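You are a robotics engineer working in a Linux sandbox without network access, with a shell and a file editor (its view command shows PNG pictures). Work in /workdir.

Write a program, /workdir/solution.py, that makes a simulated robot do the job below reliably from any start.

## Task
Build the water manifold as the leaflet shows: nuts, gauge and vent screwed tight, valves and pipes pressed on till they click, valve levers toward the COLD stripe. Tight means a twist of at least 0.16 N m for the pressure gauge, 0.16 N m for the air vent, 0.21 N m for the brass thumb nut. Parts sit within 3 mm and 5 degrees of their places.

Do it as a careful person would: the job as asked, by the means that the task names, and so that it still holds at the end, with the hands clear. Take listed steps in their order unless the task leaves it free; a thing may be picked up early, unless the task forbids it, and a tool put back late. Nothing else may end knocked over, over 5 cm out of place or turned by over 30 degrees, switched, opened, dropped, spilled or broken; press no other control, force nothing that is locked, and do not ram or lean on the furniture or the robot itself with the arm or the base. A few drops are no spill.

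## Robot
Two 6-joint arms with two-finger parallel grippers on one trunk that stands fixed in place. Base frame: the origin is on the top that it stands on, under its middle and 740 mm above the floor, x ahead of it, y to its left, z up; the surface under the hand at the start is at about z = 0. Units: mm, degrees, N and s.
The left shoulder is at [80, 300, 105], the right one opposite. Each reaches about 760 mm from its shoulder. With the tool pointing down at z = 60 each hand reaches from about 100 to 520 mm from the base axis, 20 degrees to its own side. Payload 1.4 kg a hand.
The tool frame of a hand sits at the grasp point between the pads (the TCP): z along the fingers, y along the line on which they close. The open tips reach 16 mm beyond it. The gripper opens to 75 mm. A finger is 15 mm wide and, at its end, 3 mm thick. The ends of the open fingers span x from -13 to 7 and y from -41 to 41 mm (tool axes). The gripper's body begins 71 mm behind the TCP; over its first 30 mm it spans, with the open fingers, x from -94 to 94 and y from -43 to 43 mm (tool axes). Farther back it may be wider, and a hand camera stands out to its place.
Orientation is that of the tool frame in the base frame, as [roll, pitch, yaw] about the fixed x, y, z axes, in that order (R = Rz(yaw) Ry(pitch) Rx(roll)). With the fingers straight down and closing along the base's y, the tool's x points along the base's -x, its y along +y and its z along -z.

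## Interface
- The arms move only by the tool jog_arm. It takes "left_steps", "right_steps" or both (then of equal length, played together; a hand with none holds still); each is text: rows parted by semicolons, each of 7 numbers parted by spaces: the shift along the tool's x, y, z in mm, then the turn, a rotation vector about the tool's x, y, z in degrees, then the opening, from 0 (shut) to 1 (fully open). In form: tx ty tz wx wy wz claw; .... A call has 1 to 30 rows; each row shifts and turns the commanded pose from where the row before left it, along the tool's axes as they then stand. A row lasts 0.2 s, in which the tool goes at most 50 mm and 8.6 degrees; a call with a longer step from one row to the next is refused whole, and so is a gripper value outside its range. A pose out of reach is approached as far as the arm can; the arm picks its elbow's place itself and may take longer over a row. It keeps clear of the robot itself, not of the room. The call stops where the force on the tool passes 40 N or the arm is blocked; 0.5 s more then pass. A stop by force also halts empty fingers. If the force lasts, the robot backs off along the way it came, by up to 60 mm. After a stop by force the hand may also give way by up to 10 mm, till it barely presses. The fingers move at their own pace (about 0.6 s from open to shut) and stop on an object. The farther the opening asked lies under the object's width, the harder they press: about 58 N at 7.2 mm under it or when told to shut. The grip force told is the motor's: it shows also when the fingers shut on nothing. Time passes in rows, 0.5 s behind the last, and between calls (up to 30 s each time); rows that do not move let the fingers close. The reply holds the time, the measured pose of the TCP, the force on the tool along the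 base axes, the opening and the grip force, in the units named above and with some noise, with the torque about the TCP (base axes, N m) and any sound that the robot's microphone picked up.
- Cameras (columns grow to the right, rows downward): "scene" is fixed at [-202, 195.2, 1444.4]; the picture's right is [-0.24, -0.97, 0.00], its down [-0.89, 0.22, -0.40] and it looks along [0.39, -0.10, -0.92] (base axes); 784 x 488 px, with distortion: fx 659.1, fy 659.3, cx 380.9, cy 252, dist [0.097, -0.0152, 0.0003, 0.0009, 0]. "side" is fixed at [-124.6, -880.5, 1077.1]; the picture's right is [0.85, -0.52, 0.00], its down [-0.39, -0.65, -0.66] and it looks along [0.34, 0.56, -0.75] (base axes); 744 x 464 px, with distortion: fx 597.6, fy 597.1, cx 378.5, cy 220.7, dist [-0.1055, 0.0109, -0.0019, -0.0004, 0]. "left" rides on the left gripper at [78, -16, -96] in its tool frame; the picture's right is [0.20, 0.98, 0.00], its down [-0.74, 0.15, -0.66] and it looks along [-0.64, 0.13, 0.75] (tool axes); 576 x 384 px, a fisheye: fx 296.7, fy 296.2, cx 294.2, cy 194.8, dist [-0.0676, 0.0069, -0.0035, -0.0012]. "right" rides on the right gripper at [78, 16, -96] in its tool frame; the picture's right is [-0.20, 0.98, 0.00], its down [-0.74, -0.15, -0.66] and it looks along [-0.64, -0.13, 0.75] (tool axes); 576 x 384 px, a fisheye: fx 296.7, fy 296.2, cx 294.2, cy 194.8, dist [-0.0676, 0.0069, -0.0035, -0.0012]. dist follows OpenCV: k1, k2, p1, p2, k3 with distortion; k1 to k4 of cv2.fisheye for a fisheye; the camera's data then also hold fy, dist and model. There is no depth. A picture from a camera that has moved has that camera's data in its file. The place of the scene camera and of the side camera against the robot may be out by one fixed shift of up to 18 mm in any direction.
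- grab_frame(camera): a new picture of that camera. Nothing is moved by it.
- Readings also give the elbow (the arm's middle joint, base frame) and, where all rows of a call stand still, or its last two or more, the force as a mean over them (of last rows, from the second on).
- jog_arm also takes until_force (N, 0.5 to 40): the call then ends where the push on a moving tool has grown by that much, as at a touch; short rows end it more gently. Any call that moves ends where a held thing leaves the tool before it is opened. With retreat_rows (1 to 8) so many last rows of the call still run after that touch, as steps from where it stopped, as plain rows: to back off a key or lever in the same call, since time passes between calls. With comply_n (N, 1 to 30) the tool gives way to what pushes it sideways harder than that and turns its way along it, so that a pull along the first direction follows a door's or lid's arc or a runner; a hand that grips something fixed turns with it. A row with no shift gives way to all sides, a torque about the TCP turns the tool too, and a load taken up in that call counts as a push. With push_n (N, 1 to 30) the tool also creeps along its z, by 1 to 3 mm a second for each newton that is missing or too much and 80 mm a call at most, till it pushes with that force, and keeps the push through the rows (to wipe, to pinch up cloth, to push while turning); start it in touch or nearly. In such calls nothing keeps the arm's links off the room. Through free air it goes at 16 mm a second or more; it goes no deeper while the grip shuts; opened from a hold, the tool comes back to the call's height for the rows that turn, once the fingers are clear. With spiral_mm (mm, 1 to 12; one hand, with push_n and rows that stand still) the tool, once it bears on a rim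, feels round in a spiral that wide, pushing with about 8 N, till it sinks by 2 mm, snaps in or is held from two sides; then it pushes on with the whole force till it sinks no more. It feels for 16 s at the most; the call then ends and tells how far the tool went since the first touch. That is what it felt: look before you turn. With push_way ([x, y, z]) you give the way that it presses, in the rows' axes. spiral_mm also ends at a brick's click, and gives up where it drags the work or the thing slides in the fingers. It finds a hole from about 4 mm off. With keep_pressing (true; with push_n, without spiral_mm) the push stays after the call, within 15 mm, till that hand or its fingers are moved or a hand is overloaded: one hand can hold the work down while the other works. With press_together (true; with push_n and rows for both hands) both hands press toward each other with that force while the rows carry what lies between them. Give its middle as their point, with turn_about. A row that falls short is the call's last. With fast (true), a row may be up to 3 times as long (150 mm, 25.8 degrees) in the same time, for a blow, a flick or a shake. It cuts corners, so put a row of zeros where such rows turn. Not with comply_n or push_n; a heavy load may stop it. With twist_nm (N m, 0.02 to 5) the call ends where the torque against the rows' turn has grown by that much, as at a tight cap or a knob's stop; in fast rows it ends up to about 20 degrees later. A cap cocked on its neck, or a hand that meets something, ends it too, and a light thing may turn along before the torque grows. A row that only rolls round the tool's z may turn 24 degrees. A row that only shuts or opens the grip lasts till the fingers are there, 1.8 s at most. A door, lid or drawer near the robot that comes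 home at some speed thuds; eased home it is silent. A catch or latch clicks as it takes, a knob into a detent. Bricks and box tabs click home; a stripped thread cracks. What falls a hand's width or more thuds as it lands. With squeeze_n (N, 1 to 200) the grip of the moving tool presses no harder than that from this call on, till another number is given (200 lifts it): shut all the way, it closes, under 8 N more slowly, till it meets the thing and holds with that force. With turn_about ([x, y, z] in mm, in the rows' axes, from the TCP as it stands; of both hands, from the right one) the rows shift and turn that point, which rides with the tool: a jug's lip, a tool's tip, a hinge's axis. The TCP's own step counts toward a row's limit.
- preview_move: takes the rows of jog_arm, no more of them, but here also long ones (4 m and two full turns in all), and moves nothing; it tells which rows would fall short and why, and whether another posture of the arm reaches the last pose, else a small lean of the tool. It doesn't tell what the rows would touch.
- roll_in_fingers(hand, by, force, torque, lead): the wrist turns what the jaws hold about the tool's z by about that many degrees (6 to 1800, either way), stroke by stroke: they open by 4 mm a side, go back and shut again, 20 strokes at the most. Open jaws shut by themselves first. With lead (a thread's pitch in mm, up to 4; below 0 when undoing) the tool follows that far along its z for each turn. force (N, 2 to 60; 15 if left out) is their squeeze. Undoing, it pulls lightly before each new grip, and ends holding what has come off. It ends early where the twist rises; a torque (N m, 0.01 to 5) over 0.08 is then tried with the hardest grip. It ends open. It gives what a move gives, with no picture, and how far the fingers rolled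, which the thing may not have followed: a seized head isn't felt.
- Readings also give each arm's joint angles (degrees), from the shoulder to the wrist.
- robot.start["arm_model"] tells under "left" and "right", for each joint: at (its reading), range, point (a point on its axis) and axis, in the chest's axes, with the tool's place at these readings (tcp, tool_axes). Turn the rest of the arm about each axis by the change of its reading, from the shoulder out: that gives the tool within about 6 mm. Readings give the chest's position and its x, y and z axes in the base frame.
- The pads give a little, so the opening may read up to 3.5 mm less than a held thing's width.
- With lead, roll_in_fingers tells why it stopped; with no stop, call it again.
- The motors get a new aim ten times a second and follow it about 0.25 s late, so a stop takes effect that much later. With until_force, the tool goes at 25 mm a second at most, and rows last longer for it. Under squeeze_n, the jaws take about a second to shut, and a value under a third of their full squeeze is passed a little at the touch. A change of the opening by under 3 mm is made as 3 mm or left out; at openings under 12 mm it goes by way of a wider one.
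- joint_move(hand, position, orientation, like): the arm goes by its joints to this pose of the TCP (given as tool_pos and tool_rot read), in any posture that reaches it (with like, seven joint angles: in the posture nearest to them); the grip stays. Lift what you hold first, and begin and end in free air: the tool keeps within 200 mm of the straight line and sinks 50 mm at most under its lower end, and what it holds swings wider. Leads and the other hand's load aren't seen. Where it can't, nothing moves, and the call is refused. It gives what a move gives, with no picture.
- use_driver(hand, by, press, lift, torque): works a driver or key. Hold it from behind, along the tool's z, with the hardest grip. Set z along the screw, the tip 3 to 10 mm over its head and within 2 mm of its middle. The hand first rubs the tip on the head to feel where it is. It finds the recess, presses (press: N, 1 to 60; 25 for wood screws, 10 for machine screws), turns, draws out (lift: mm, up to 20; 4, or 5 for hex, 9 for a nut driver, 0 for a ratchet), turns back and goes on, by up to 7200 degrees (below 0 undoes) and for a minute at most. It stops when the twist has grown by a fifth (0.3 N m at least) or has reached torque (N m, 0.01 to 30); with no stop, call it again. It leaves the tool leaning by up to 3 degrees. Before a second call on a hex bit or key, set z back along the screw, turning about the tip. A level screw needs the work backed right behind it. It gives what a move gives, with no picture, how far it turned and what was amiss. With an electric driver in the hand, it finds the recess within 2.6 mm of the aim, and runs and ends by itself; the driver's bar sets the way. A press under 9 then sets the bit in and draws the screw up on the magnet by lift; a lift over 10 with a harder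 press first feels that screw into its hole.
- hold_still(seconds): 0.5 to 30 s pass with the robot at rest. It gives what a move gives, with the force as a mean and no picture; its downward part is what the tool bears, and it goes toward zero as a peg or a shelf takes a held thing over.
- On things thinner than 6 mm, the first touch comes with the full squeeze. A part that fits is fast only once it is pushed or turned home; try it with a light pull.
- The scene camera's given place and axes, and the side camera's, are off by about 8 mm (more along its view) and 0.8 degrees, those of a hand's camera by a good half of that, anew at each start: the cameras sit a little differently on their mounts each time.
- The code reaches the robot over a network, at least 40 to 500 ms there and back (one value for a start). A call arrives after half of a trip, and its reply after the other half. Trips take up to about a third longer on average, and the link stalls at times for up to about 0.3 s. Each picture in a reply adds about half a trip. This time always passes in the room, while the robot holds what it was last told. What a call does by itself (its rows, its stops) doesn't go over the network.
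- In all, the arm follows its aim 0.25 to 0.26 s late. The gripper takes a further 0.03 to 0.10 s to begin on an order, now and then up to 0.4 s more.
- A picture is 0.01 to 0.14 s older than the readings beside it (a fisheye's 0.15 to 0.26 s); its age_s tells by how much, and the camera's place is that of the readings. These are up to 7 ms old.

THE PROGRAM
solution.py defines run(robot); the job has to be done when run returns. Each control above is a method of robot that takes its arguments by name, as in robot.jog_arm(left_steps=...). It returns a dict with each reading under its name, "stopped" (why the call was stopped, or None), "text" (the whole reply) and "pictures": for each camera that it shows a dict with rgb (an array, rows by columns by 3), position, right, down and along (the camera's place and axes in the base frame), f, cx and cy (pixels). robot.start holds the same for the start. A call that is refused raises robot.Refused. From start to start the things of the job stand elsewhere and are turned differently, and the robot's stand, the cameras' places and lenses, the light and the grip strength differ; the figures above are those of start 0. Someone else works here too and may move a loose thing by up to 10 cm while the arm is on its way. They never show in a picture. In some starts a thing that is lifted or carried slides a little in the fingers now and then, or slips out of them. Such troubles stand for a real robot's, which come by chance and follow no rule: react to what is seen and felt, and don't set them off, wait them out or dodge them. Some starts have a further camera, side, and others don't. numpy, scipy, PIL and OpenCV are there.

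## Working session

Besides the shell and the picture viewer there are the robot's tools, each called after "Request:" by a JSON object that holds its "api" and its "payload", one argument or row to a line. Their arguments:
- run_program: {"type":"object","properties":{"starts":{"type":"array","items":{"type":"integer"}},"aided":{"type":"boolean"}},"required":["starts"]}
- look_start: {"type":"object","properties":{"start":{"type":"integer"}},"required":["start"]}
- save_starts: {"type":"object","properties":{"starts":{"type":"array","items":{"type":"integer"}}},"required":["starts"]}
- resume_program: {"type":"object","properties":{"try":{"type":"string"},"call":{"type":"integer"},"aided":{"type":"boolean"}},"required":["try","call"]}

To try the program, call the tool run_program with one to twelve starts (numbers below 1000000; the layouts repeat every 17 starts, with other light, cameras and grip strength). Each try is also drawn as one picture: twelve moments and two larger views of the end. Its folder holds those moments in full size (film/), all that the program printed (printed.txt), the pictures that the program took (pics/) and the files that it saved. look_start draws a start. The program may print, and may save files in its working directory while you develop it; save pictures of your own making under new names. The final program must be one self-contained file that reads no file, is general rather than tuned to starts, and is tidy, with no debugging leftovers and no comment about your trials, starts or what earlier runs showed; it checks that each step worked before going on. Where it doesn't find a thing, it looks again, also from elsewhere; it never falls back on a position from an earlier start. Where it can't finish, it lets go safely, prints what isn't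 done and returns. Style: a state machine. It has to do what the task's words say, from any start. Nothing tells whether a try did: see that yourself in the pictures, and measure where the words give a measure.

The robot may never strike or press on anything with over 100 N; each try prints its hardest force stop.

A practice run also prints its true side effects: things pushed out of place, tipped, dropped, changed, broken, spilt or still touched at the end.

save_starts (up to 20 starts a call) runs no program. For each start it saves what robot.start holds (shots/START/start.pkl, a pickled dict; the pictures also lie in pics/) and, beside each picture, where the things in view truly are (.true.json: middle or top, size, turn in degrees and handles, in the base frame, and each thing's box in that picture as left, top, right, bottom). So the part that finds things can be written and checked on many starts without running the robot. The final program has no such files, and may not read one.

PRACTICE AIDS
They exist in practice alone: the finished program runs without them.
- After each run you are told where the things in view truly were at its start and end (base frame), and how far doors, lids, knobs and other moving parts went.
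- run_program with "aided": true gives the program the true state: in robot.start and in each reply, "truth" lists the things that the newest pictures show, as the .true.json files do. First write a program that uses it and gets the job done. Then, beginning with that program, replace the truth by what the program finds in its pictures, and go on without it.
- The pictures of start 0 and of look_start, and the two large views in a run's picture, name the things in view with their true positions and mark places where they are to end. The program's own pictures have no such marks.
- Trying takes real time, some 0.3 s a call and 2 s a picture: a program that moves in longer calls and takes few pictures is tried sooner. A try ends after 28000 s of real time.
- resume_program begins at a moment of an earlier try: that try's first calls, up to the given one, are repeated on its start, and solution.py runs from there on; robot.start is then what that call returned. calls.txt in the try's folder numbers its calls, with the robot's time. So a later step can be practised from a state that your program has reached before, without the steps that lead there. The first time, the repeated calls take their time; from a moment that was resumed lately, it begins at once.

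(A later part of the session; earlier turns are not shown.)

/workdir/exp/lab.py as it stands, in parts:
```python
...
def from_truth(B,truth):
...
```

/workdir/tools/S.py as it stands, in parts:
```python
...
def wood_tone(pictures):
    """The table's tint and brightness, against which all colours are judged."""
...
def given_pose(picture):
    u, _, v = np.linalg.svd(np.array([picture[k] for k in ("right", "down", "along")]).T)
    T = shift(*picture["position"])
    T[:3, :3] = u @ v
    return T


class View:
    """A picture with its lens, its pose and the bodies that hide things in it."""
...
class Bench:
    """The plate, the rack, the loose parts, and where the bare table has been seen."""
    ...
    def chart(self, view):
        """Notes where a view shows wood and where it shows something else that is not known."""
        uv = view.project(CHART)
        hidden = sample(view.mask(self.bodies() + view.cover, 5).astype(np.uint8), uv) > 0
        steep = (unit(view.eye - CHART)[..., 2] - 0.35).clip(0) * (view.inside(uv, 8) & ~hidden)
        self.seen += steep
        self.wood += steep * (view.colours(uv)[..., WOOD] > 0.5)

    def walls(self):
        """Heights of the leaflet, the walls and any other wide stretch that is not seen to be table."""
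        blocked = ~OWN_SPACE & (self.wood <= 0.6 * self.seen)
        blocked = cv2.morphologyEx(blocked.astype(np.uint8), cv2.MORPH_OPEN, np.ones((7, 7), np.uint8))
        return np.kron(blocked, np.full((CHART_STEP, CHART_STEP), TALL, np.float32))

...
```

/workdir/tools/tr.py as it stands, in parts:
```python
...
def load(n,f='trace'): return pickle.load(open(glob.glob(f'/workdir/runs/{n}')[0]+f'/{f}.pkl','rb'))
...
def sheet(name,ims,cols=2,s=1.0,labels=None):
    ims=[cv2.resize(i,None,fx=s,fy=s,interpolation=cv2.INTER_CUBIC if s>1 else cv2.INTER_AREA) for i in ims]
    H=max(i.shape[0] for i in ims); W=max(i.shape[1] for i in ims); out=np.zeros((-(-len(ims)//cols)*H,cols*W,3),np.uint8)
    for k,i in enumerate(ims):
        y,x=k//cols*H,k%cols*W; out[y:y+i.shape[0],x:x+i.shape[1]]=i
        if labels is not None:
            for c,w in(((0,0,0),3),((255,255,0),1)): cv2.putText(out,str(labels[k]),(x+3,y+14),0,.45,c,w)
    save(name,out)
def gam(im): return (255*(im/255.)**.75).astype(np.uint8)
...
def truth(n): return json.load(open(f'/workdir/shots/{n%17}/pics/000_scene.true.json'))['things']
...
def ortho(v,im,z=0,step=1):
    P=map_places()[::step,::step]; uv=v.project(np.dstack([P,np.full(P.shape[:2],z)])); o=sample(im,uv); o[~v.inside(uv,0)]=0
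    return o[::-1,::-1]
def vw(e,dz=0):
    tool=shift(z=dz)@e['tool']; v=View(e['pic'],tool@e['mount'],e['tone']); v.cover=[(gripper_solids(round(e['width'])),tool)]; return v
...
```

Request:
{"api": "run_program", "payload": {
  "starts": [0,1,36,3,5,7,8,9,10,11,13,14],
  "aided": true
}}

```text
start 0: the program ran to its end; ended at 96 s after 51 calls; force stops 0; side effects: mf hot is still touched; picture: runs/010_start0/film.png
truly, at the start (base frame, mm): manifold backplate middle [319.0, 36.0, 34.0], turned -92.0 degrees; red banded manifold bar middle [351.0, 292.0, 27.0], turned 1.0 degrees; blue banded manifold bar middle [465.0, 353.0, 27.0], turned -3.0 degrees; clamp bar middle [350.0, 573.0, 10.0], turned -142.0 degrees; clamp bar middle [462.0, 120.0, 6.0], turned -22.0 degrees; brass thumb nut middle [609.0, 419.0, 7.0], turned -86.0 degrees; brass thumb nut middle [497.0, 91.0, 7.0], turned 31.0 degrees; pressure gauge middle [318.0, -234.0, 18.0], turned -51.0 degrees; air vent middle [337.0, -370.0, 15.0], turned 118.0 degrees; red shutoff valve middle [484.0, 1.0, 11.0], turned 99.0 degrees; red shutoff valve middle [498.0, -78.0, 11.0], turned 36.0 degrees; red shutoff valve middle [543.0, -433.0, 11.0], turned 8.0 degrees; blue shutoff valve middle [246.0, -237.0, 11.0], turned 174.0 degrees; blue shutoff valve middle [137.0, -49.0, 11.0], turned -108.0 degrees; blue shutoff valve middle [254.0, -477.0, 11.0], turned 13.0 degrees; red pipe tail middle [439.0, -195.0, 48.0], turned -90.0 degrees
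truly, at the end (base frame, mm): manifold backplate middle [319.0, 36.0, 34.0], turned -92.0 degrees; red banded manifold bar middle [346.0, 292.0, 50.0], turned 1.0 degrees; blue banded manifold bar middle [465.0, 353.0, 27.0], turned -3.0 degrees; clamp bar middle [350.0, 573.0, 10.0], turned -142.0 degrees; clamp bar middle [462.0, 120.0, 6.0], turned -22.0 degrees; brass thumb nut middle [609.0, 419.0, 7.0], turned -86.0 degrees; brass thumb nut middle [497.0, 91.0, 7.0], turned 31.0 degrees; pressure gauge middle [318.0, -234.0, 18.0], turned -51.0 degrees; air vent middle [337.0, -370.0, 15.0], turned 118.0 degrees; red shutoff valve middle [484.0, 1.0, 11.0], turned 99.0 degrees; red shutoff valve middle [498.0, -78.0, 11.0], turned 36.0 degrees; red shutoff valve middle [543.0, -433.0, 11.0], turned 8.0 degrees; blue shutoff valve middle [246.0, -237.0, 11.0], turned 174.0 degrees; blue shutoff valve middle [137.0, -49.0, 11.0], turned -108.0 degrees; blue shutoff valve middle [254.0, -477.0, 11.0], turned 13.0 degrees; red pipe tail middle [439.0, -195.0, 48.0], turned -90.0 degrees
[27] left True [0.84, 0.79, 0.86, 0.8, 0.86] [318.63  36.13 -93.33]
[63] right True [0.84, 0.82, 0.85, 0.92, 0.96] [319.93  35.7  -92.42]
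[80] red bar look 0.42910771262056463
[80] red bar left grip 4 tilt 10.0 cpu 0.2
[96]  hover None width 25.7 F [ 0.   0.1 -5.8] held 0.59 577 grasp change [ 0.3 -0.2 -1.4  0.   0.1 -0.2]
sp),5); say(' laid',r,where(C,h,pose),force(h)); seated(C,h,step)
                               ~~~~~^^^^^^^^^^^^^^^
  File "solution.py", line 1711, in offer
    C.go_above(h,tool,step.entry+8); TAG[0]='offer '+step.kind.name; v=h.look(); g0=hold.grasp; f=C.feel(h,v); v.cover.append((step.kind.solids,f.pose)); p=C.sight_plate(v)
    ~~~~~~~~~~^^^^^^^^^^^^^^^^^^^^^
  File "solution.py", line 1535, in go_above
    self.go(hand, np.clip(q, LIMITS[:, 0] + 1.5, LIMITS[:, 1] - 1.5))
    ~~~~~~~^^^^^^^^^^^^^^^^^^^^^^^^^^^^^^^^^^^^^^^^^^^^^^^^^^^^^^^^^^
  File "solution.py", line 1520, in go
    raise Setback(f"the {hand.name} arm has no free way")
<run_path>.Setback: the left arm has no free way

start 1: the program ran to its end; ended at 100 s after 50 calls; force stops 0; side effects: none; picture: runs/010_start1/film.png
truly, at the start (base frame, mm): manifold backplate middle [301.0, 95.0, 34.0], turned -89.0 degrees; red banded manifold bar middle [435.0, 344.0, 27.0], turned -1.0 degrees; blue banded manifold bar middle [462.0, 414.0, 27.0], turned 0.0 degrees; clamp bar middle [422.0, 560.0, 17.0], turned 136.0 degrees; clamp bar middle [481.0, 234.0, 6.0], turned 163.0 degrees; brass thumb nut middle [301.0, 599.0, 7.0], turned -146.0 degrees; brass thumb nut middle [653.0, 512.0, 7.0], turned 95.0 degrees; pressure gauge middle [191.0, -301.0, 18.0], turned 116.0 degrees; air vent middle [485.0, -205.0, 23.0], turned 152.0 degrees; red shutoff valve middle [205.0, -146.0, 11.0], turned -115.0 degrees; red shutoff valve middle [138.0, 111.0, 11.0], turned 69.0 degrees; red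 shutoff valve middle [578.0, -236.0, 11.0], turned -101.0 degrees; blue shutoff valve middle [471.0, 63.0, 11.0], turned -53.0 degrees; blue shutoff valve middle [478.0, -73.0, 11.0], turned -90.0 degrees; blue shutoff valve middle [504.0, -4.0, 11.0], turned 95.0 degrees; red pipe tail middle [439.0, -145.0, 48.0], turned -90.0 degrees
truly, at the end (base frame, mm): manifold backplate middle [301.0, 95.0, 34.0], turned -89.0 degrees; red banded manifold bar middle [415.0, 380.0, 27.0], turned 0.0 degrees; blue banded manifold bar middle [462.0, 414.0, 27.0], turned 0.0 degrees; clamp bar middle [422.0, 560.0, 17.0], turned 136.0 degrees; clamp bar middle [481.0, 234.0, 6.0], turned 163.0 degrees; brass thumb nut middle [301.0, 599.0, 7.0], turned -146.0 degrees; brass thumb nut middle [653.0, 512.0, 7.0], turned 95.0 degrees; pressure gauge middle [191.0, -301.0, 18.0], turned 116.0 degrees; air vent middle [485.0, -205.0, 23.0], turned 152.0 degrees; red shutoff valve middle [205.0, -146.0, 11.0], turned -115.0 degrees; red shutoff valve middle [138.0, 111.0, 11.0], turned 69.0 degrees; red shutoff valve middle [578.0, -236.0, 11.0], turned -101.0 degrees; blue shutoff valve middle [471.0, 63.0, 11.0], turned -53.0 degrees; blue shutoff valve middle [478.0, -73.0, 11.0], turned -90.0 degrees; blue shutoff valve middle [504.0, -4.0, 11.0], turned 95.0 degrees; red pipe tail middle [439.0, -145.0, 48.0], turned -90.0 degrees
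[30] left True [0.92, 0.86, 0.87, 0.81, 0.91] [299.93  96.28 -89.84]
[71] right True [0.85, 0.85, 0.86, 0.82, 0.94] [301.73  95.47 -89.33]
[84] red bar look None
[84] red bar left grip 48 tilt 30.0 cpu 0.4
[100]  hover None width 0.0 F [-0.6  0.9 -2.3] held 0.0 396 grasp change [-0. -0.  0.  0.  0. -0.]
sp),5); say(' laid',r,where(C,h,pose),force(h)); seated(C,h,step)
                               ~~~~~^^^^^^^^^^^^^^^
  File "solution.py", line 1711, in offer
    C.go_above(h,tool,step.entry+8); TAG[0]='offer '+step.kind.name; v=h.look(); g0=hold.grasp; f=C.feel(h,v); v.cover.append((step.kind.solids,f.pose)); p=C.sight_plate(v)
    ~~~~~~~~~~^^^^^^^^^^^^^^^^^^^^^
  File "solution.py", line 1535, in go_above
    self.go(hand, np.clip(q, LIMITS[:, 0] + 1.5, LIMITS[:, 1] - 1.5))
    ~~~~~~~^^^^^^^^^^^^^^^^^^^^^^^^^^^^^^^^^^^^^^^^^^^^^^^^^^^^^^^^^^
  File "solution.py", line 1520, in go
    raise Setback(f"the {hand.name} arm has no free way")
<run_path>.Setback: the left arm has no free way

start 36: the program ran to its end; ended at 172 s after 137 calls; force stops 0; side effects: none; picture: runs/010_start36/film.png
truly, at the start (base frame, mm): manifold backplate middle [325.0, 50.0, 34.0], turned -90.0 degrees; red banded manifold bar middle [423.0, 296.0, 27.0], turned 0.0 degrees; blue banded manifold bar middle [445.0, 362.0, 27.0], turned -3.0 degrees; clamp bar middle [289.0, 609.0, 18.0], turned 88.0 degrees; clamp bar middle [173.0, 212.0, 6.0], turned -37.0 degrees; brass thumb nut middle [265.0, 616.0, 7.0], turned -153.0 degrees; brass thumb nut middle [466.0, 453.0, 7.0], turned -94.0 degrees; pressure gauge middle [260.0, -171.0, 18.0], turned -128.0 degrees; air vent middle [511.0, -207.0, 17.0], turned -11.0 degrees; red shutoff valve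 middle [131.0, 41.0, 11.0], turned -1.0 degrees; red shutoff valve middle [453.0, 73.0, 11.0], turned -141.0 degrees; red shutoff valve middle [306.0, -302.0, 11.0], turned 119.0 degrees; blue shutoff valve middle [505.0, -90.0, 11.0], turned -131.0 degrees; blue shutoff valve middle [331.0, -448.0, 11.0], turned 23.0 degrees; blue shutoff valve middle [152.0, -291.0, 11.0], turned 126.0 degrees; red pipe tail middle [439.0, -195.0, 48.0], turned -90.0 degrees
truly, at the end (base frame, mm): manifold backplate middle [325.0, 50.0, 34.0], turned -90.0 degrees; red banded manifold bar middle [423.0, 296.0, 27.0], turned 0.0 degrees; blue banded manifold bar middle [445.0, 362.0, 27.0], turned -3.0 degrees; clamp bar middle [289.0, 609.0, 18.0], turned 88.0 degrees; clamp bar middle [173.0, 212.0, 6.0], turned -37.0 degrees; brass thumb nut middle [265.0, 616.0, 7.0], turned -153.0 degrees; brass thumb nut middle [466.0, 453.0, 7.0], turned -94.0 degrees; pressure gauge middle [260.0, -171.0, 18.0], turned -128.0 degrees; air vent middle [511.0, -207.0, 17.0], turned -11.0 degrees; red shutoff valve middle [131.0, 41.0, 11.0], turned -1.0 degrees; red shutoff valve middle [453.0, 73.0, 11.0], turned -141.0 degrees; red shutoff valve middle [306.0, -302.0, 11.0], turned 119.0 degrees; blue shutoff valve middle [505.0, -90.0, 11.0], turned -131.0 degrees; blue shutoff valve middle [331.0, -448.0, 11.0], turned 23.0 degrees; blue shutoff valve middle [152.0, -291.0, 11.0], turned 126.0 degrees; red pipe tail middle [439.0, -195.0, 48.0], turned -90.0 degrees
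[31] right True [0.84, 0.83, 0.86, 0.92, 0.96] [323.67  48.73 -89.56]
[31] spot [ 202.5 -560.     0. ] 145.86821
[50] y 0 finger z 16.0 [(19.3, -0.7, 1.9), (18.0, 1.0, 0.8), (17.6, 3.6, 6.3), (17.4, 6.4, 9.5)]
[70] y 30 finger z 15.9 [(24.6, 1.7, 0.3), (19.7, -0.2, 2.4), (19.6, 2.7, 3.4), (19.4, 5.5, 5.5)]
[88] y 45 finger z 15.6 [(34.5, -0.1, 1.4), (31.5, -0.1, 0.9), (31.1, 2.5, 3.7), (30.9, 5.3, 6.0)]
[102] y 55 finger z 24.8 [(51.1, 0.1, -0.4), (49.1, 1.1, 1.1), (48.4, 3.4, 4.1), (48.1, 6.1, 6.1)]
[125] y -30 finger z 16.8 [(20.8, 0.1, 1.2), (18.8, 1.1, 2.3), (18.7, 4.0, 4.9), (18.5, 6.8, 7.9)]
[153] y -50 finger z 14.7 [(19.9, 1.2, 1.1), (17.1, 1.4, 4.9), (16.9, 4.2, 6.5), (16.2, 6.5, 10.5)]
[170] y -62 finger z 13.4 [(42.3, 0.3, 1.1), (39.6, 0.6, 3.4), (39.4, 3.4, 6.7), (39.2, 6.2, 12.0)]
[172] x 45 no
[172] x 58 no

start 3: the program ran to its end; ended at 70 s after 39 calls; force stops 0; side effects: none; picture: runs/010_start3/film.png
truly, at the start (base frame, mm): manifold backplate middle [320.0, -328.0, 34.0], turned 179.0 degrees; red banded manifold bar middle [196.0, -129.0, 27.0], turned 167.0 degrees; blue banded manifold bar middle [311.0, -22.0, 27.0], turned 6.0 degrees; clamp bar middle [402.0, 208.0, 16.0], turned -102.0 degrees; clamp bar middle [519.0, 133.0, 6.0], turned 157.0 degrees; brass thumb nut middle [218.0, 91.0, 7.0], turned -115.0 degrees; brass thumb nut middle [367.0, 225.0, 7.0], turned 18.0 degrees; pressure gauge middle [462.0, -632.0, 26.0], turned -174.0 degrees; air vent middle [371.0, -466.0, 15.0], turned -74.0 degrees; red shutoff valve middle [415.0, -813.0, 11.0], turned 123.0 degrees; red shutoff valve middle [215.0, -478.0, 11.0], turned -24.0 degrees; red shutoff valve middle [560.0, -777.0, 11.0], turned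 -41.0 degrees; blue shutoff valve middle [188.0, -772.0, 11.0], turned -172.0 degrees; blue shutoff valve middle [173.0, -648.0, 11.0], turned -114.0 degrees; blue shutoff valve middle [601.0, -537.0, 11.0], turned 84.0 degrees; red pipe tail middle [418.0, -543.0, 48.0], turned -91.0 degrees
truly, at the end (base frame, mm): manifold backplate middle [320.0, -328.0, 34.0], turned 179.0 degrees; red banded manifold bar middle [196.0, -129.0, 27.0], turned 167.0 degrees; blue banded manifold bar middle [311.0, -22.0, 27.0], turned 6.0 degrees; clamp bar middle [402.0, 208.0, 16.0], turned -102.0 degrees; clamp bar middle [519.0, 133.0, 6.0], turned 157.0 degrees; brass thumb nut middle [218.0, 91.0, 7.0], turned -115.0 degrees; brass thumb nut middle [367.0, 225.0, 7.0], turned 18.0 degrees; pressure gauge middle [462.0, -632.0, 26.0], turned -174.0 degrees; air vent middle [371.0, -466.0, 15.0], turned -74.0 degrees; red shutoff valve middle [415.0, -813.0, 11.0], turned 123.0 degrees; red shutoff valve middle [215.0, -478.0, 11.0], turned -24.0 degrees; red shutoff valve middle [560.0, -777.0, 11.0], turned -41.0 degrees; blue shutoff valve middle [188.0, -772.0, 11.0], turned -172.0 degrees; blue shutoff valve middle [173.0, -648.0, 11.0], turned -114.0 degrees; blue shutoff valve middle [601.0, -537.0, 11.0], turned 84.0 degrees; red pipe tail middle [418.0, -543.0, 48.0], turned -91.0 degrees
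[32] left True [0.78, 0.78, 0.79, 0.79, 0.8] [ 317.16 -326.65  178.58]
[63] right True [0.89, 0.81, 0.84, 0.84, 0.9] [ 319.49 -329.87  179.14]
Traceback (most recent call last):
  File "solution.py", line 1775, in run
    for h in C.hands[::-1]: survey(C,h,6)
                            ~~~~~~^^^^^^^
  File "solution.py", line 1687, in survey
    C.go(h,q[i],ter); B.chart(h.look())
    ~~~~^^^^^^^^^^^^
  File "solution.py", line 1520, in go
    raise Setback(f"the {hand.name} arm has no free way")
<run_path>.Setback: the right arm has no free way

start 5: the program ran to its end; ended at 167 s after 80 calls; force stops 0; side effects: none; picture: runs/010_start5/film.png
truly, at the start (base frame, mm): manifold backplate middle [380.0, 117.0, 34.0], turned -66.0 degrees; red banded manifold bar middle [357.0, 349.0, 27.0], turned -1.0 degrees; blue banded manifold bar middle [399.0, 405.0, 27.0], turned 0.0 degrees; clamp bar middle [547.0, 468.0, 6.0], turned -65.0 degrees; clamp bar middle [102.0, 528.0, 6.0], turned -178.0 degrees; brass thumb nut middle [393.0, 588.0, 7.0], turned 146.0 degrees; brass thumb nut middle [209.0, 298.0, 7.0], turned -93.0 degrees; pressure gauge middle [552.0, -159.0, 18.0], turned -39.0 degrees; air vent middle [513.0, -289.0, 15.0], turned 38.0 degrees; red shutoff valve middle [629.0, -230.0, 11.0], turned -20.0 degrees; red shutoff valve middle [396.0, -402.0, 11.0], turned 81.0 degrees; red shutoff valve middle [312.0, -396.0, 11.0], turned 36.0 degrees; blue shutoff valve middle [319.0, -116.0, 11.0], turned -122.0 degrees; blue shutoff valve middle [285.0, -294.0, 11.0], turned -120.0 degrees; blue shutoff valve middle [282.0, -195.0, 11.0], turned 136.0 degrees; red pipe tail middle [439.0, -145.0, 48.0], turned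 -90.0 degrees
truly, at the end (base frame, mm): manifold backplate middle [380.0, 117.0, 34.0], turned -66.0 degrees; red banded manifold bar middle [357.0, 349.0, 27.0], turned -1.0 degrees; blue banded manifold bar middle [399.0, 405.0, 27.0], turned 0.0 degrees; clamp bar middle [547.0, 468.0, 6.0], turned -65.0 degrees; clamp bar middle [102.0, 528.0, 6.0], turned -178.0 degrees; brass thumb nut middle [393.0, 588.0, 7.0], turned 146.0 degrees; brass thumb nut middle [209.0, 298.0, 7.0], turned -93.0 degrees; pressure gauge middle [552.0, -159.0, 18.0], turned -39.0 degrees; air vent middle [513.0, -289.0, 15.0], turned 38.0 degrees; red shutoff valve middle [629.0, -230.0, 11.0], turned -20.0 degrees; red shutoff valve middle [396.0, -402.0, 11.0], turned 81.0 degrees; red shutoff valve middle [312.0, -396.0, 11.0], turned 36.0 degrees; blue shutoff valve middle [319.0, -116.0, 11.0], turned -122.0 degrees; blue shutoff valve middle [285.0, -294.0, 11.0], turned -120.0 degrees; blue shutoff valve middle [282.0, -195.0, 11.0], turned 136.0 degrees; red pipe tail middle [439.0, -145.0, 48.0], turned -90.0 degrees
[33] left True [0.95, 0.93, 0.85, 0.83, 0.9] [380.39 115.75 -66.24]
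[62] right True [0.52, 0.82, -0.63, -0.8, -0.81] [364.89 142.54 -61.3 ]

start 7: the program ran to its end; ended at 107 s after 61 calls; force stops 0; side effects: none; picture: runs/010_start7/film.png
truly, at the start (base frame, mm): manifold backplate middle [335.0, -190.0, 34.0], turned -177.0 degrees; red banded manifold bar middle [261.0, 136.0, 27.0], turned 176.0 degrees; blue banded manifold bar middle [358.0, 209.0, 27.0], turned 1.0 degrees; clamp bar middle [399.0, 390.0, 6.0], turned 89.0 degrees; clamp bar middle [214.0, 274.0, 15.0], turned 67.0 degrees; brass thumb nut middle [429.0, 310.0, 7.0], turned 66.0 degrees; brass thumb nut middle [227.0, 50.0, 7.0], turned 173.0 degrees; pressure gauge middle [532.0, -364.0, 18.0], turned 24.0 degrees; air vent middle [473.0, -629.0, 15.0], turned -41.0 degrees; red shutoff valve middle [396.0, -676.0, 11.0], turned -172.0 degrees; red shutoff valve middle [656.0, -555.0, 11.0], turned 127.0 degrees; red shutoff valve middle [281.0, -579.0, 11.0], turned -176.0 degrees; blue shutoff valve middle [203.0, -34.0, 11.0], turned -142.0 degrees; blue shutoff valve middle [206.0, -432.0, 11.0], turned -19.0 degrees; blue shutoff valve middle [609.0, -365.0, 11.0], turned 48.0 degrees; red pipe tail middle [419.0, -355.0, 48.0], turned -87.0 degrees
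truly, at the end (base frame, mm): manifold backplate middle [335.0, -190.0, 34.0], turned -177.0 degrees; red banded manifold bar middle [261.0, 136.0, 27.0], turned 176.0 degrees; blue banded manifold bar middle [358.0, 209.0, 27.0], turned 1.0 degrees; clamp bar middle [399.0, 390.0, 6.0], turned 89.0 degrees; clamp bar middle [214.0, 274.0, 15.0], turned 67.0 degrees; brass thumb nut middle [429.0, 310.0, 7.0], turned 66.0 degrees; brass thumb nut middle [227.0, 50.0, 7.0], turned 173.0 degrees; pressure gauge middle [532.0, -364.0, 18.0], turned 24.0 degrees; air vent middle [473.0, -629.0, 15.0], turned -41.0 degrees; red shutoff valve middle [396.0, -676.0, 11.0], turned -172.0 degrees; red shutoff valve middle [656.0, -555.0, 11.0], turned 127.0 degrees; red shutoff valve middle [281.0, -579.0, 11.0], turned -176.0 degrees; blue shutoff valve middle [203.0, -34.0, 11.0], turned -142.0 degrees; blue shutoff valve middle [206.0, -432.0, 11.0], turned -19.0 degrees; blue shutoff valve middle [609.0, -365.0, 11.0], turned 48.0 degrees; red pipe tail middle [419.0, -355.0, 48.0], turned -87.0 degrees
[26] left True [0.84, 0.83, 0.82, 0.79, 0.79] [ 332.75 -187.23 -177.28]
[59] right True [0.82, 0.82, 0.83, 0.85, 0.89] [ 334.6  -190.03 -176.9 ]
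Traceback (most recent call last):
  File "solution.py", line 1775, in run
    for h in C.hands[::-1]: survey(C,h,6)
                            ~~~~~~^^^^^^^
  File "solution.py", line 1687, in survey
    C.go(h,q[i],ter); B.chart(h.look())
    ~~~~^^^^^^^^^^^^
  File "solution.py", line 1515, in go
    self.park(other)
    ~~~~~~~~~^^^^^^^
  File "solution.py", line 1530, in park
    self.go(hand, PARKED)
    ~~~~~~~^^^^^^^^^^^^^^
  File "solution.py", line 1520, in go
    raise Setback(f"the {hand.name} arm has no free way")
<run_path>.Setback: the right arm has no free way

start 8: the program ran to its end; ended at 62 s after 37 calls; force stops 0; side effects: none; picture: runs/010_start8/film.png
truly, at the start (base frame, mm): manifold backplate middle [165.0, 30.0, 34.0], turned 92.0 degrees; red banded manifold bar middle [293.0, 245.0, 27.0], turned 175.0 degrees; blue banded manifold bar middle [399.0, 305.0, 27.0], turned 0.0 degrees; clamp bar middle [397.0, 497.0, 6.0], turned -92.0 degrees; clamp bar middle [451.0, 410.0, 11.0], turned 176.0 degrees; brass thumb nut middle [119.0, 397.0, 7.0], turned 58.0 degrees; brass thumb nut middle [481.0, 404.0, 7.0], turned -69.0 degrees; pressure gauge middle [544.0, -365.0, 18.0], turned 145.0 degrees; air vent middle [335.0, -427.0, 15.0], turned -39.0 degrees; red shutoff valve middle [295.0, -227.0, 11.0], turned 33.0 degrees; red shutoff valve middle [230.0, -424.0, 11.0], turned -119.0 degrees; red shutoff valve middle [207.0, -333.0, 11.0], turned 127.0 degrees; blue shutoff valve middle [584.0, -244.0, 11.0], turned 117.0 degrees; blue shutoff valve middle [393.0, -124.0, 11.0], turned 69.0 degrees; blue shutoff valve middle [632.0, -347.0, 11.0], turned 14.0 degrees; red pipe tail middle [439.0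, -245.0, 48.0], turned -90.0 degrees
truly, at the end (base frame, mm): manifold backplate middle [165.0, 30.0, 34.0], turned 92.0 degrees; red banded manifold bar middle [293.0, 245.0, 27.0], turned 175.0 degrees; blue banded manifold bar middle [399.0, 305.0, 27.0], turned 0.0 degrees; clamp bar middle [397.0, 497.0, 6.0], turned -92.0 degrees; clamp bar middle [451.0, 410.0, 11.0], turned 176.0 degrees; brass thumb nut middle [119.0, 397.0, 7.0], turned 58.0 degrees; brass thumb nut middle [481.0, 404.0, 7.0], turned -69.0 degrees; pressure gauge middle [544.0, -365.0, 18.0], turned 145.0 degrees; air vent middle [335.0, -427.0, 15.0], turned -39.0 degrees; red shutoff valve middle [295.0, -227.0, 11.0], turned 33.0 degrees; red shutoff valve middle [230.0, -424.0, 11.0], turned -119.0 degrees; red shutoff valve middle [207.0, -333.0, 11.0], turned 127.0 degrees; blue shutoff valve middle [584.0, -244.0, 11.0], turned 117.0 degrees; blue shutoff valve middle [393.0, -124.0, 11.0], turned 69.0 degrees; blue shutoff valve middle [632.0, -347.0, 11.0], turned 14.0 degrees; red pipe tail middle [439.0, -245.0, 48.0], turned -90.0 degrees
[27] left True [0.92, 0.93, 0.93, 0.87, 0.86] [168.77  28.39  91.93]
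[57] right True [0.91, 0.86, 0.85, 0.89, 0.94] [166.21  28.28  91.78]
Traceback (most recent call last):
  File "solution.py", line 1775, in run
    for h in C.hands[::-1]: survey(C,h,6)
                            ~~~~~~^^^^^^^
  File "solution.py", line 1687, in survey
    C.go(h,q[i],ter); B.chart(h.look())
    ~~~~^^^^^^^^^^^^
  File "solution.py", line 1520, in go
    raise Setback(f"the {hand.name} arm has no free way")
<run_path>.Setback: the right arm has no free way

start 9: the program ran to its end; ended at 161 s after 77 calls; force stops 0; side effects: none; picture: runs/010_start9/film.png
truly, at the start (base frame, mm): manifold backplate middle [272.0, 107.0, 34.0], turned 88.0 degrees; red banded manifold bar middle [165.0, 604.0, 27.0], turned 178.0 degrees; blue banded manifold bar middle [291.0, 347.0, 27.0], turned 8.0 degrees; clamp bar middle [296.0, 495.0, 22.0], turned -106.0 degrees; clamp bar middle [475.0, 528.0, 11.0], turned 90.0 degrees; brass thumb nut middle [439.0, 561.0, 7.0], turned 39.0 degrees; brass thumb nut middle [393.0, 416.0, 7.0], turned -86.0 degrees; pressure gauge middle [634.0, -102.0, 18.0], turned 161.0 degrees; air vent middle [105.0, -173.0, 15.0], turned -162.0 degrees; red shutoff valve middle [575.0, -217.0, 11.0], turned 64.0 degrees; red shutoff valve middle [166.0, -186.0, 11.0], turned -109.0 degrees; red shutoff valve middle [407.0, 156.0, 11.0], turned -160.0 degrees; blue shutoff valve middle [425.0, 1.0, 11.0], turned 176.0 degrees; blue shutoff valve middle [445.0, -75.0, 11.0], turned -70.0 degrees; blue shutoff valve middle [192.0, -285.0, 11.0], turned -105.0 degrees; red pipe tail middle [439.0, -145.0, 48.0], turned -90.0 degrees
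truly, at the end (base frame, mm): manifold backplate middle [272.0, 107.0, 34.0], turned 88.0 degrees; red banded manifold bar middle [165.0, 604.0, 27.0], turned 178.0 degrees; blue banded manifold bar middle [291.0, 347.0, 27.0], turned 8.0 degrees; clamp bar middle [296.0, 495.0, 22.0], turned -106.0 degrees; clamp bar middle [475.0, 528.0, 11.0], turned 90.0 degrees; brass thumb nut middle [439.0, 561.0, 7.0], turned 39.0 degrees; brass thumb nut middle [393.0, 416.0, 7.0], turned -86.0 degrees; pressure gauge middle [634.0, -102.0, 18.0], turned 161.0 degrees; air vent middle [105.0, -173.0, 15.0], turned -162.0 degrees; red shutoff valve middle [575.0, -217.0, 11.0], turned 64.0 degrees; red shutoff valve middle [166.0, -186.0, 11.0], turned -109.0 degrees; red shutoff valve middle [407.0, 156.0, 11.0], turned -160.0 degrees; blue shutoff valve middle [425.0, 1.0, 11.0], turned 176.0 degrees; blue shutoff valve middle [445.0, -75.0, 11.0], turned -70.0 degrees; blue shutoff valve middle [192.0, -285.0, 11.0], turned -105.0 degrees; red pipe tail middle [439.0, -145.0, 48.0], turned -90.0 degrees
[28] left True [0.91, 0.9, 0.92, 0.87, 0.92] [273.44 105.96  88.9 ]
[70] right True [0.91, 0.88, 0.86, 0.82, 0.93] [273.58 106.17  88.53]

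start 10: the program ran to its end; ended at 141 s after 76 calls; force stops 0; side effects: none; picture: runs/010_start10/film.png
truly, at the start (base frame, mm): manifold backplate middle [278.0, 193.0, 34.0], turned 111.0 degrees; red banded manifold bar middle [463.0, 449.0, 27.0], turned 0.0 degrees; blue banded manifold bar middle [348.0, 515.0, 27.0], turned -3.0 degrees; clamp bar middle [500.0, 625.0, 6.0], turned 91.0 degrees; clamp bar middle [208.0, 704.0, 15.0], turned -103.0 degrees; brass thumb nut middle [236.0, 730.0, 7.0], turned 124.0 degrees; brass thumb nut middle [476.0, 365.0, 7.0], turned -15.0 degrees; pressure gauge middle [561.0, -106.0, 18.0], turned 44.0 degrees; air vent middle [472.0, 62.0, 15.0], turned -63.0 degrees; red shutoff valve middle [481.0, 195.0, 11.0], turned 5.0 degrees; red shutoff valve middle [296.0, -83.0, 11.0], turned -146.0 degrees; red shutoff valve middle [536.0, -180.0, 11.0], turned 161.0 degrees; blue shutoff valve middle [301.0, -313.0, 11.0], turned 101.0 degrees; blue shutoff valve middle [55.0, -144.0, 11.0], turned -49.0 degrees; blue shutoff valve middle [217.0, -254.0, 11.0], turned -7.0 degrees; red pipe tail middle [439.0, -45.0, 48.0], turned -90.0 degrees
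truly, at the end (base frame, mm): manifold backplate middle [278.0, 193.0, 34.0], turned 111.0 degrees; red banded manifold bar middle [463.0, 449.0, 27.0], turned 0.0 degrees; blue banded manifold bar middle [348.0, 515.0, 27.0], turned -3.0 degrees; clamp bar middle [500.0, 625.0, 6.0], turned 91.0 degrees; clamp bar middle [208.0, 704.0, 15.0], turned -103.0 degrees; brass thumb nut middle [236.0, 730.0, 7.0], turned 124.0 degrees; brass thumb nut middle [476.0, 365.0, 7.0], turned -15.0 degrees; pressure gauge middle [561.0, -106.0, 18.0], turned 44.0 degrees; air vent middle [472.0, 62.0, 15.0], turned -63.0 degrees; red shutoff valve middle [481.0, 195.0, 11.0], turned 5.0 degrees; red shutoff valve middle [296.0, -83.0, 11.0], turned -146.0 degrees; red shutoff valve middle [536.0, -180.0, 11.0], turned 161.0 degrees; blue shutoff valve middle [301.0, -313.0, 11.0], turned 101.0 degrees; blue shutoff valve middle [55.0, -144.0, 11.0], turned -49.0 degrees; blue shutoff valve middle [217.0, -254.0, 11.0], turned -7.0 degrees; red pipe tail middle [439.0, -45.0, 48.0], turned -90.0 degrees
[24] left True [0.92, 0.91, 0.89, 0.88, 0.89] [278.21 193.9  111.56]
[49] right True [0.88, 0.87, 0.88, 0.9, 0.91] [278.28 193.   111.33]

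start 11: the program ran to its end; ended at 129 s after 66 calls; force stops 0; side effects: none; picture: runs/010_start11/film.png
truly, at the start (base frame, mm): manifold backplate middle [353.0, 177.0, 34.0], turned -16.0 degrees; red banded manifold bar middle [454.0, 351.0, 27.0], turned 2.0 degrees; blue banded manifold bar middle [448.0, 415.0, 27.0], turned 3.0 degrees; clamp bar middle [292.0, 579.0, 6.0], turned 108.0 degrees; clamp bar middle [580.0, 515.0, 6.0], turned -26.0 degrees; brass thumb nut middle [616.0, 480.0, 7.0], turned -6.0 degrees; brass thumb nut middle [465.0, 548.0, 7.0], turned -178.0 degrees; pressure gauge middle [496.0, -66.0, 18.0], turned -90.0 degrees; air vent middle [510.0, -232.0, 16.0], turned 78.0 degrees; red shutoff valve middle [173.0, -141.0, 11.0], turned 93.0 degrees; red shutoff valve middle [538.0, -317.0, 11.0], turned 130.0 degrees; red shutoff valve middle [250.0, -223.0, 11.0], turned 64.0 degrees; blue shutoff valve middle [269.0, -35.0, 11.0], turned 57.0 degrees; blue shutoff valve middle [389.0, -52.0, 11.0], turned -112.0 degrees; blue shutoff valve middle [267.0, -146.0, 11.0], turned 147.0 degrees; red pipe tail middle [439.0, -145.0, 48.0], turned -90.0 degrees
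truly, at the end (base frame, mm): manifold backplate middle [353.0, 177.0, 34.0], turned -16.0 degrees; red banded manifold bar middle [454.0, 351.0, 27.0], turned 2.0 degrees; blue banded manifold bar middle [448.0, 415.0, 27.0], turned 3.0 degrees; clamp bar middle [292.0, 579.0, 6.0], turned 108.0 degrees; clamp bar middle [580.0, 515.0, 6.0], turned -26.0 degrees; brass thumb nut middle [616.0, 480.0, 7.0], turned -6.0 degrees; brass thumb nut middle [465.0, 548.0, 7.0], turned -178.0 degrees; pressure gauge middle [496.0, -66.0, 18.0], turned -90.0 degrees; air vent middle [510.0, -232.0, 16.0], turned 78.0 degrees; red shutoff valve middle [173.0, -141.0, 11.0], turned 93.0 degrees; red shutoff valve middle [538.0, -317.0, 11.0], turned 130.0 degrees; red shutoff valve middle [250.0, -223.0, 11.0], turned 64.0 degrees; blue shutoff valve middle [269.0, -35.0, 11.0], turned 57.0 degrees; blue shutoff valve middle [389.0, -52.0, 11.0], turned -112.0 degrees; blue shutoff valve middle [267.0, -146.0, 11.0], turned 147.0 degrees; red pipe tail middle [439.0, -145.0, 48.0], turned -90.0 degrees
[36] left True [0.92, 0.87, 0.8, 0.85, 0.85] [353.31 178.51 -15.7 ]
[67] right True [0.81, 0.82, 0.81, 0.86, 0.84] [353.41 177.93 -15.7 ]
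Traceback (most recent call last):
  File "solution.py", line 1775, in run
    for h in C.hands[::-1]: survey(C,h,6)
                            ~~~~~~^^^^^^^
  File "solution.py", line 1687, in survey
    C.go(h,q[i],ter); B.chart(h.look())
    ~~~~^^^^^^^^^^^^
  File "solution.py", line 1520, in go
    raise Setback(f"the {hand.name} arm has no free way")
<run_path>.Setback: the left arm has no free way

start 13: the program ran to its end; ended at 133 s after 77 calls; force stops 0; side effects: none; picture: runs/010_start13/film.png
truly, at the start (base frame, mm): manifold backplate middle [235.0, 14.0, 34.0], turned -52.0 degrees; red banded manifold bar middle [427.0, 252.0, 27.0], turned -3.0 degrees; blue banded manifold bar middle [427.0, 318.0, 27.0], turned -2.0 degrees; clamp bar middle [440.0, 472.0, 6.0], turned -108.0 degrees; clamp bar middle [311.0, 501.0, 15.0], turned -40.0 degrees; brass thumb nut middle [579.0, 417.0, 7.0], turned -70.0 degrees; brass thumb nut middle [461.0, 184.0, 7.0], turned 148.0 degrees; pressure gauge middle [193.0, -268.0, 18.0], turned -92.0 degrees; air vent middle [569.0, -257.0, 15.0], turned 75.0 degrees; red shutoff valve middle [259.0, -336.0, 11.0], turned -82.0 degrees; red shutoff valve middle [592.0, -510.0, 11.0], turned -65.0 degrees; red shutoff valve middle [458.0, -98.0, 11.0], turned 177.0 degrees; blue shutoff valve middle [490.0, 36.0, 11.0], turned 115.0 degrees; blue shutoff valve middle [213.0, -455.0, 11.0], turned -53.0 degrees; blue shutoff valve middle [278.0, -219.0, 11.0], turned -65.0 degrees; red pipe tail middle [399.0, -227.0, 48.0], turned -80.0 degrees
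truly, at the end (base frame, mm): manifold backplate middle [235.0, 14.0, 34.0], turned -52.0 degrees; red banded manifold bar middle [427.0, 252.0, 27.0], turned -3.0 degrees; blue banded manifold bar middle [427.0, 318.0, 27.0], turned -2.0 degrees; clamp bar middle [440.0, 472.0, 6.0], turned -108.0 degrees; clamp bar middle [311.0, 501.0, 15.0], turned -40.0 degrees; brass thumb nut middle [579.0, 417.0, 7.0], turned -70.0 degrees; brass thumb nut middle [461.0, 184.0, 7.0], turned 148.0 degrees; pressure gauge middle [193.0, -268.0, 18.0], turned -92.0 degrees; air vent middle [569.0, -257.0, 15.0], turned 75.0 degrees; red shutoff valve middle [259.0, -336.0, 11.0], turned -82.0 degrees; red shutoff valve middle [592.0, -510.0, 11.0], turned -65.0 degrees; red shutoff valve middle [458.0, -98.0, 11.0], turned 177.0 degrees; blue shutoff valve middle [490.0, 36.0, 11.0], turned 115.0 degrees; blue shutoff valve middle [213.0, -455.0, 11.0], turned -53.0 degrees; blue shutoff valve middle [278.0, -219.0, 11.0], turned -65.0 degrees; red pipe tail middle [399.0, -227.0, 48.0], turned -80.0 degrees
[24] left True [0.92, 0.86, 0.81, 0.87, 0.87] [236.65  13.47 -51.83]
[46] right True [0.81, 0.78, 0.82, 0.87, 0.89] [235.16  13.85 -51.96]

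start 14: the program ran to its end; ended at 69 s after 40 calls; force stops 0; side effects: none; picture: runs/010_start14/film.png
truly, at the start (base frame, mm): manifold backplate middle [298.0, -16.0, 34.0], turned 2.0 degrees; red banded manifold bar middle [327.0, 134.0, 27.0], turned 172.0 degrees; blue banded manifold bar middle [385.0, 212.0, 27.0], turned 0.0 degrees; clamp bar middle [272.0, 404.0, 6.0], turned 48.0 degrees; clamp bar middle [478.0, 384.0, 18.0], turned 109.0 degrees; brass thumb nut middle [678.0, 146.0, 7.0], turned 107.0 degrees; brass thumb nut middle [453.0, 377.0, 7.0], turned -4.0 degrees; pressure gauge middle [510.0, -458.0, 18.0], turned 108.0 degrees; air vent middle [470.0, -600.0, 15.0], turned -118.0 degrees; red shutoff valve middle [210.0, -314.0, 11.0], turned 25.0 degrees; red shutoff valve middle [229.0, -625.0, 11.0], turned -155.0 degrees; red shutoff valve middle [626.0, -496.0, 11.0], turned -150.0 degrees; blue shutoff valve middle [74.0, -486.0, 11.0], turned 99.0 degrees; blue shutoff valve middle [200.0, -203.0, 11.0], turned -37.0 degrees; blue shutoff valve middle [135.0, -361.0, 11.0], turned 175.0 degrees; red pipe tail middle [373.0, -242.0, 48.0], turned -81.0 degrees
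truly, at the end (base frame, mm): manifold backplate middle [298.0, -16.0, 34.0], turned 2.0 degrees; red banded manifold bar middle [327.0, 134.0, 27.0], turned 172.0 degrees; blue banded manifold bar middle [385.0, 212.0, 27.0], turned 0.0 degrees; clamp bar middle [272.0, 404.0, 6.0], turned 48.0 degrees; clamp bar middle [478.0, 384.0, 18.0], turned 109.0 degrees; brass thumb nut middle [678.0, 146.0, 7.0], turned 107.0 degrees; brass thumb nut middle [453.0, 377.0, 7.0], turned -4.0 degrees; pressure gauge middle [510.0, -458.0, 18.0], turned 108.0 degrees; air vent middle [470.0, -600.0, 15.0], turned -118.0 degrees; red shutoff valve middle [210.0, -314.0, 11.0], turned 25.0 degrees; red shutoff valve middle [229.0, -625.0, 11.0], turned -155.0 degrees; red shutoff valve middle [626.0, -496.0, 11.0], turned -150.0 degrees; blue shutoff valve middle [74.0, -486.0, 11.0], turned 99.0 degrees; blue shutoff valve middle [200.0, -203.0, 11.0], turned -37.0 degrees; blue shutoff valve middle [135.0, -361.0, 11.0], turned 175.0 degrees; red pipe tail middle [373.0, -242.0, 48.0], turned -81.0 degrees
[30] left True [0.85, 0.87, 0.83, 0.82, 0.83] [294.8  -12.92   1.85]
[57] right True [0.81, 0.79, 0.85, 0.81, 0.86] [296.74 -14.53   2.12]
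Traceback (most recent call last):
  File "solution.py", line 1775, in run
    for h in C.hands[::-1]: survey(C,h,6)
                            ~~~~~~^^^^^^^
  File "solution.py", line 1687, in survey
    C.go(h,q[i],ter); B.chart(h.look())
    ~~~~^^^^^^^^^^^^
  File "solution.py", line 1520, in go
    raise Setback(f"the {hand.name} arm has no free way")
<run_path>.Setback: the right arm has no free way
```

```bash
cd /workdir
cd tools && cat > t6.py <<'E'
from tr import *
import sys; sys.argv=['x']; 
ims=[];lab=[]
for n in (0,3,7,8,11,14,9,10):
    L=load(f'010_start{n}','log'); B=Bench(); e=L[0]; p=e['pic']; v=View(p,given_pose(p),wood_tone([p['rgb']]))
    exec(open('/workdir/exp/lab.py').read().split('def tpose')[1].split('def scene')[0].join(['def tpose',''])); from_truth(B,truth(n)); B.chart(v)
    for e in L[1:]:
        if e['tag']=='survey': B.chart(vw(e))
    o=ortho(v,gam(v.rgb)).copy(); W=B.walls()[::-1,::-1]>0; o[W]=o[W]*.5+np.array([120,0,120]); ims.append(o); lab.append(n)
sheet('a',ims,3,.7,lab)
E
python t6.py
```

```text
(no output)
```

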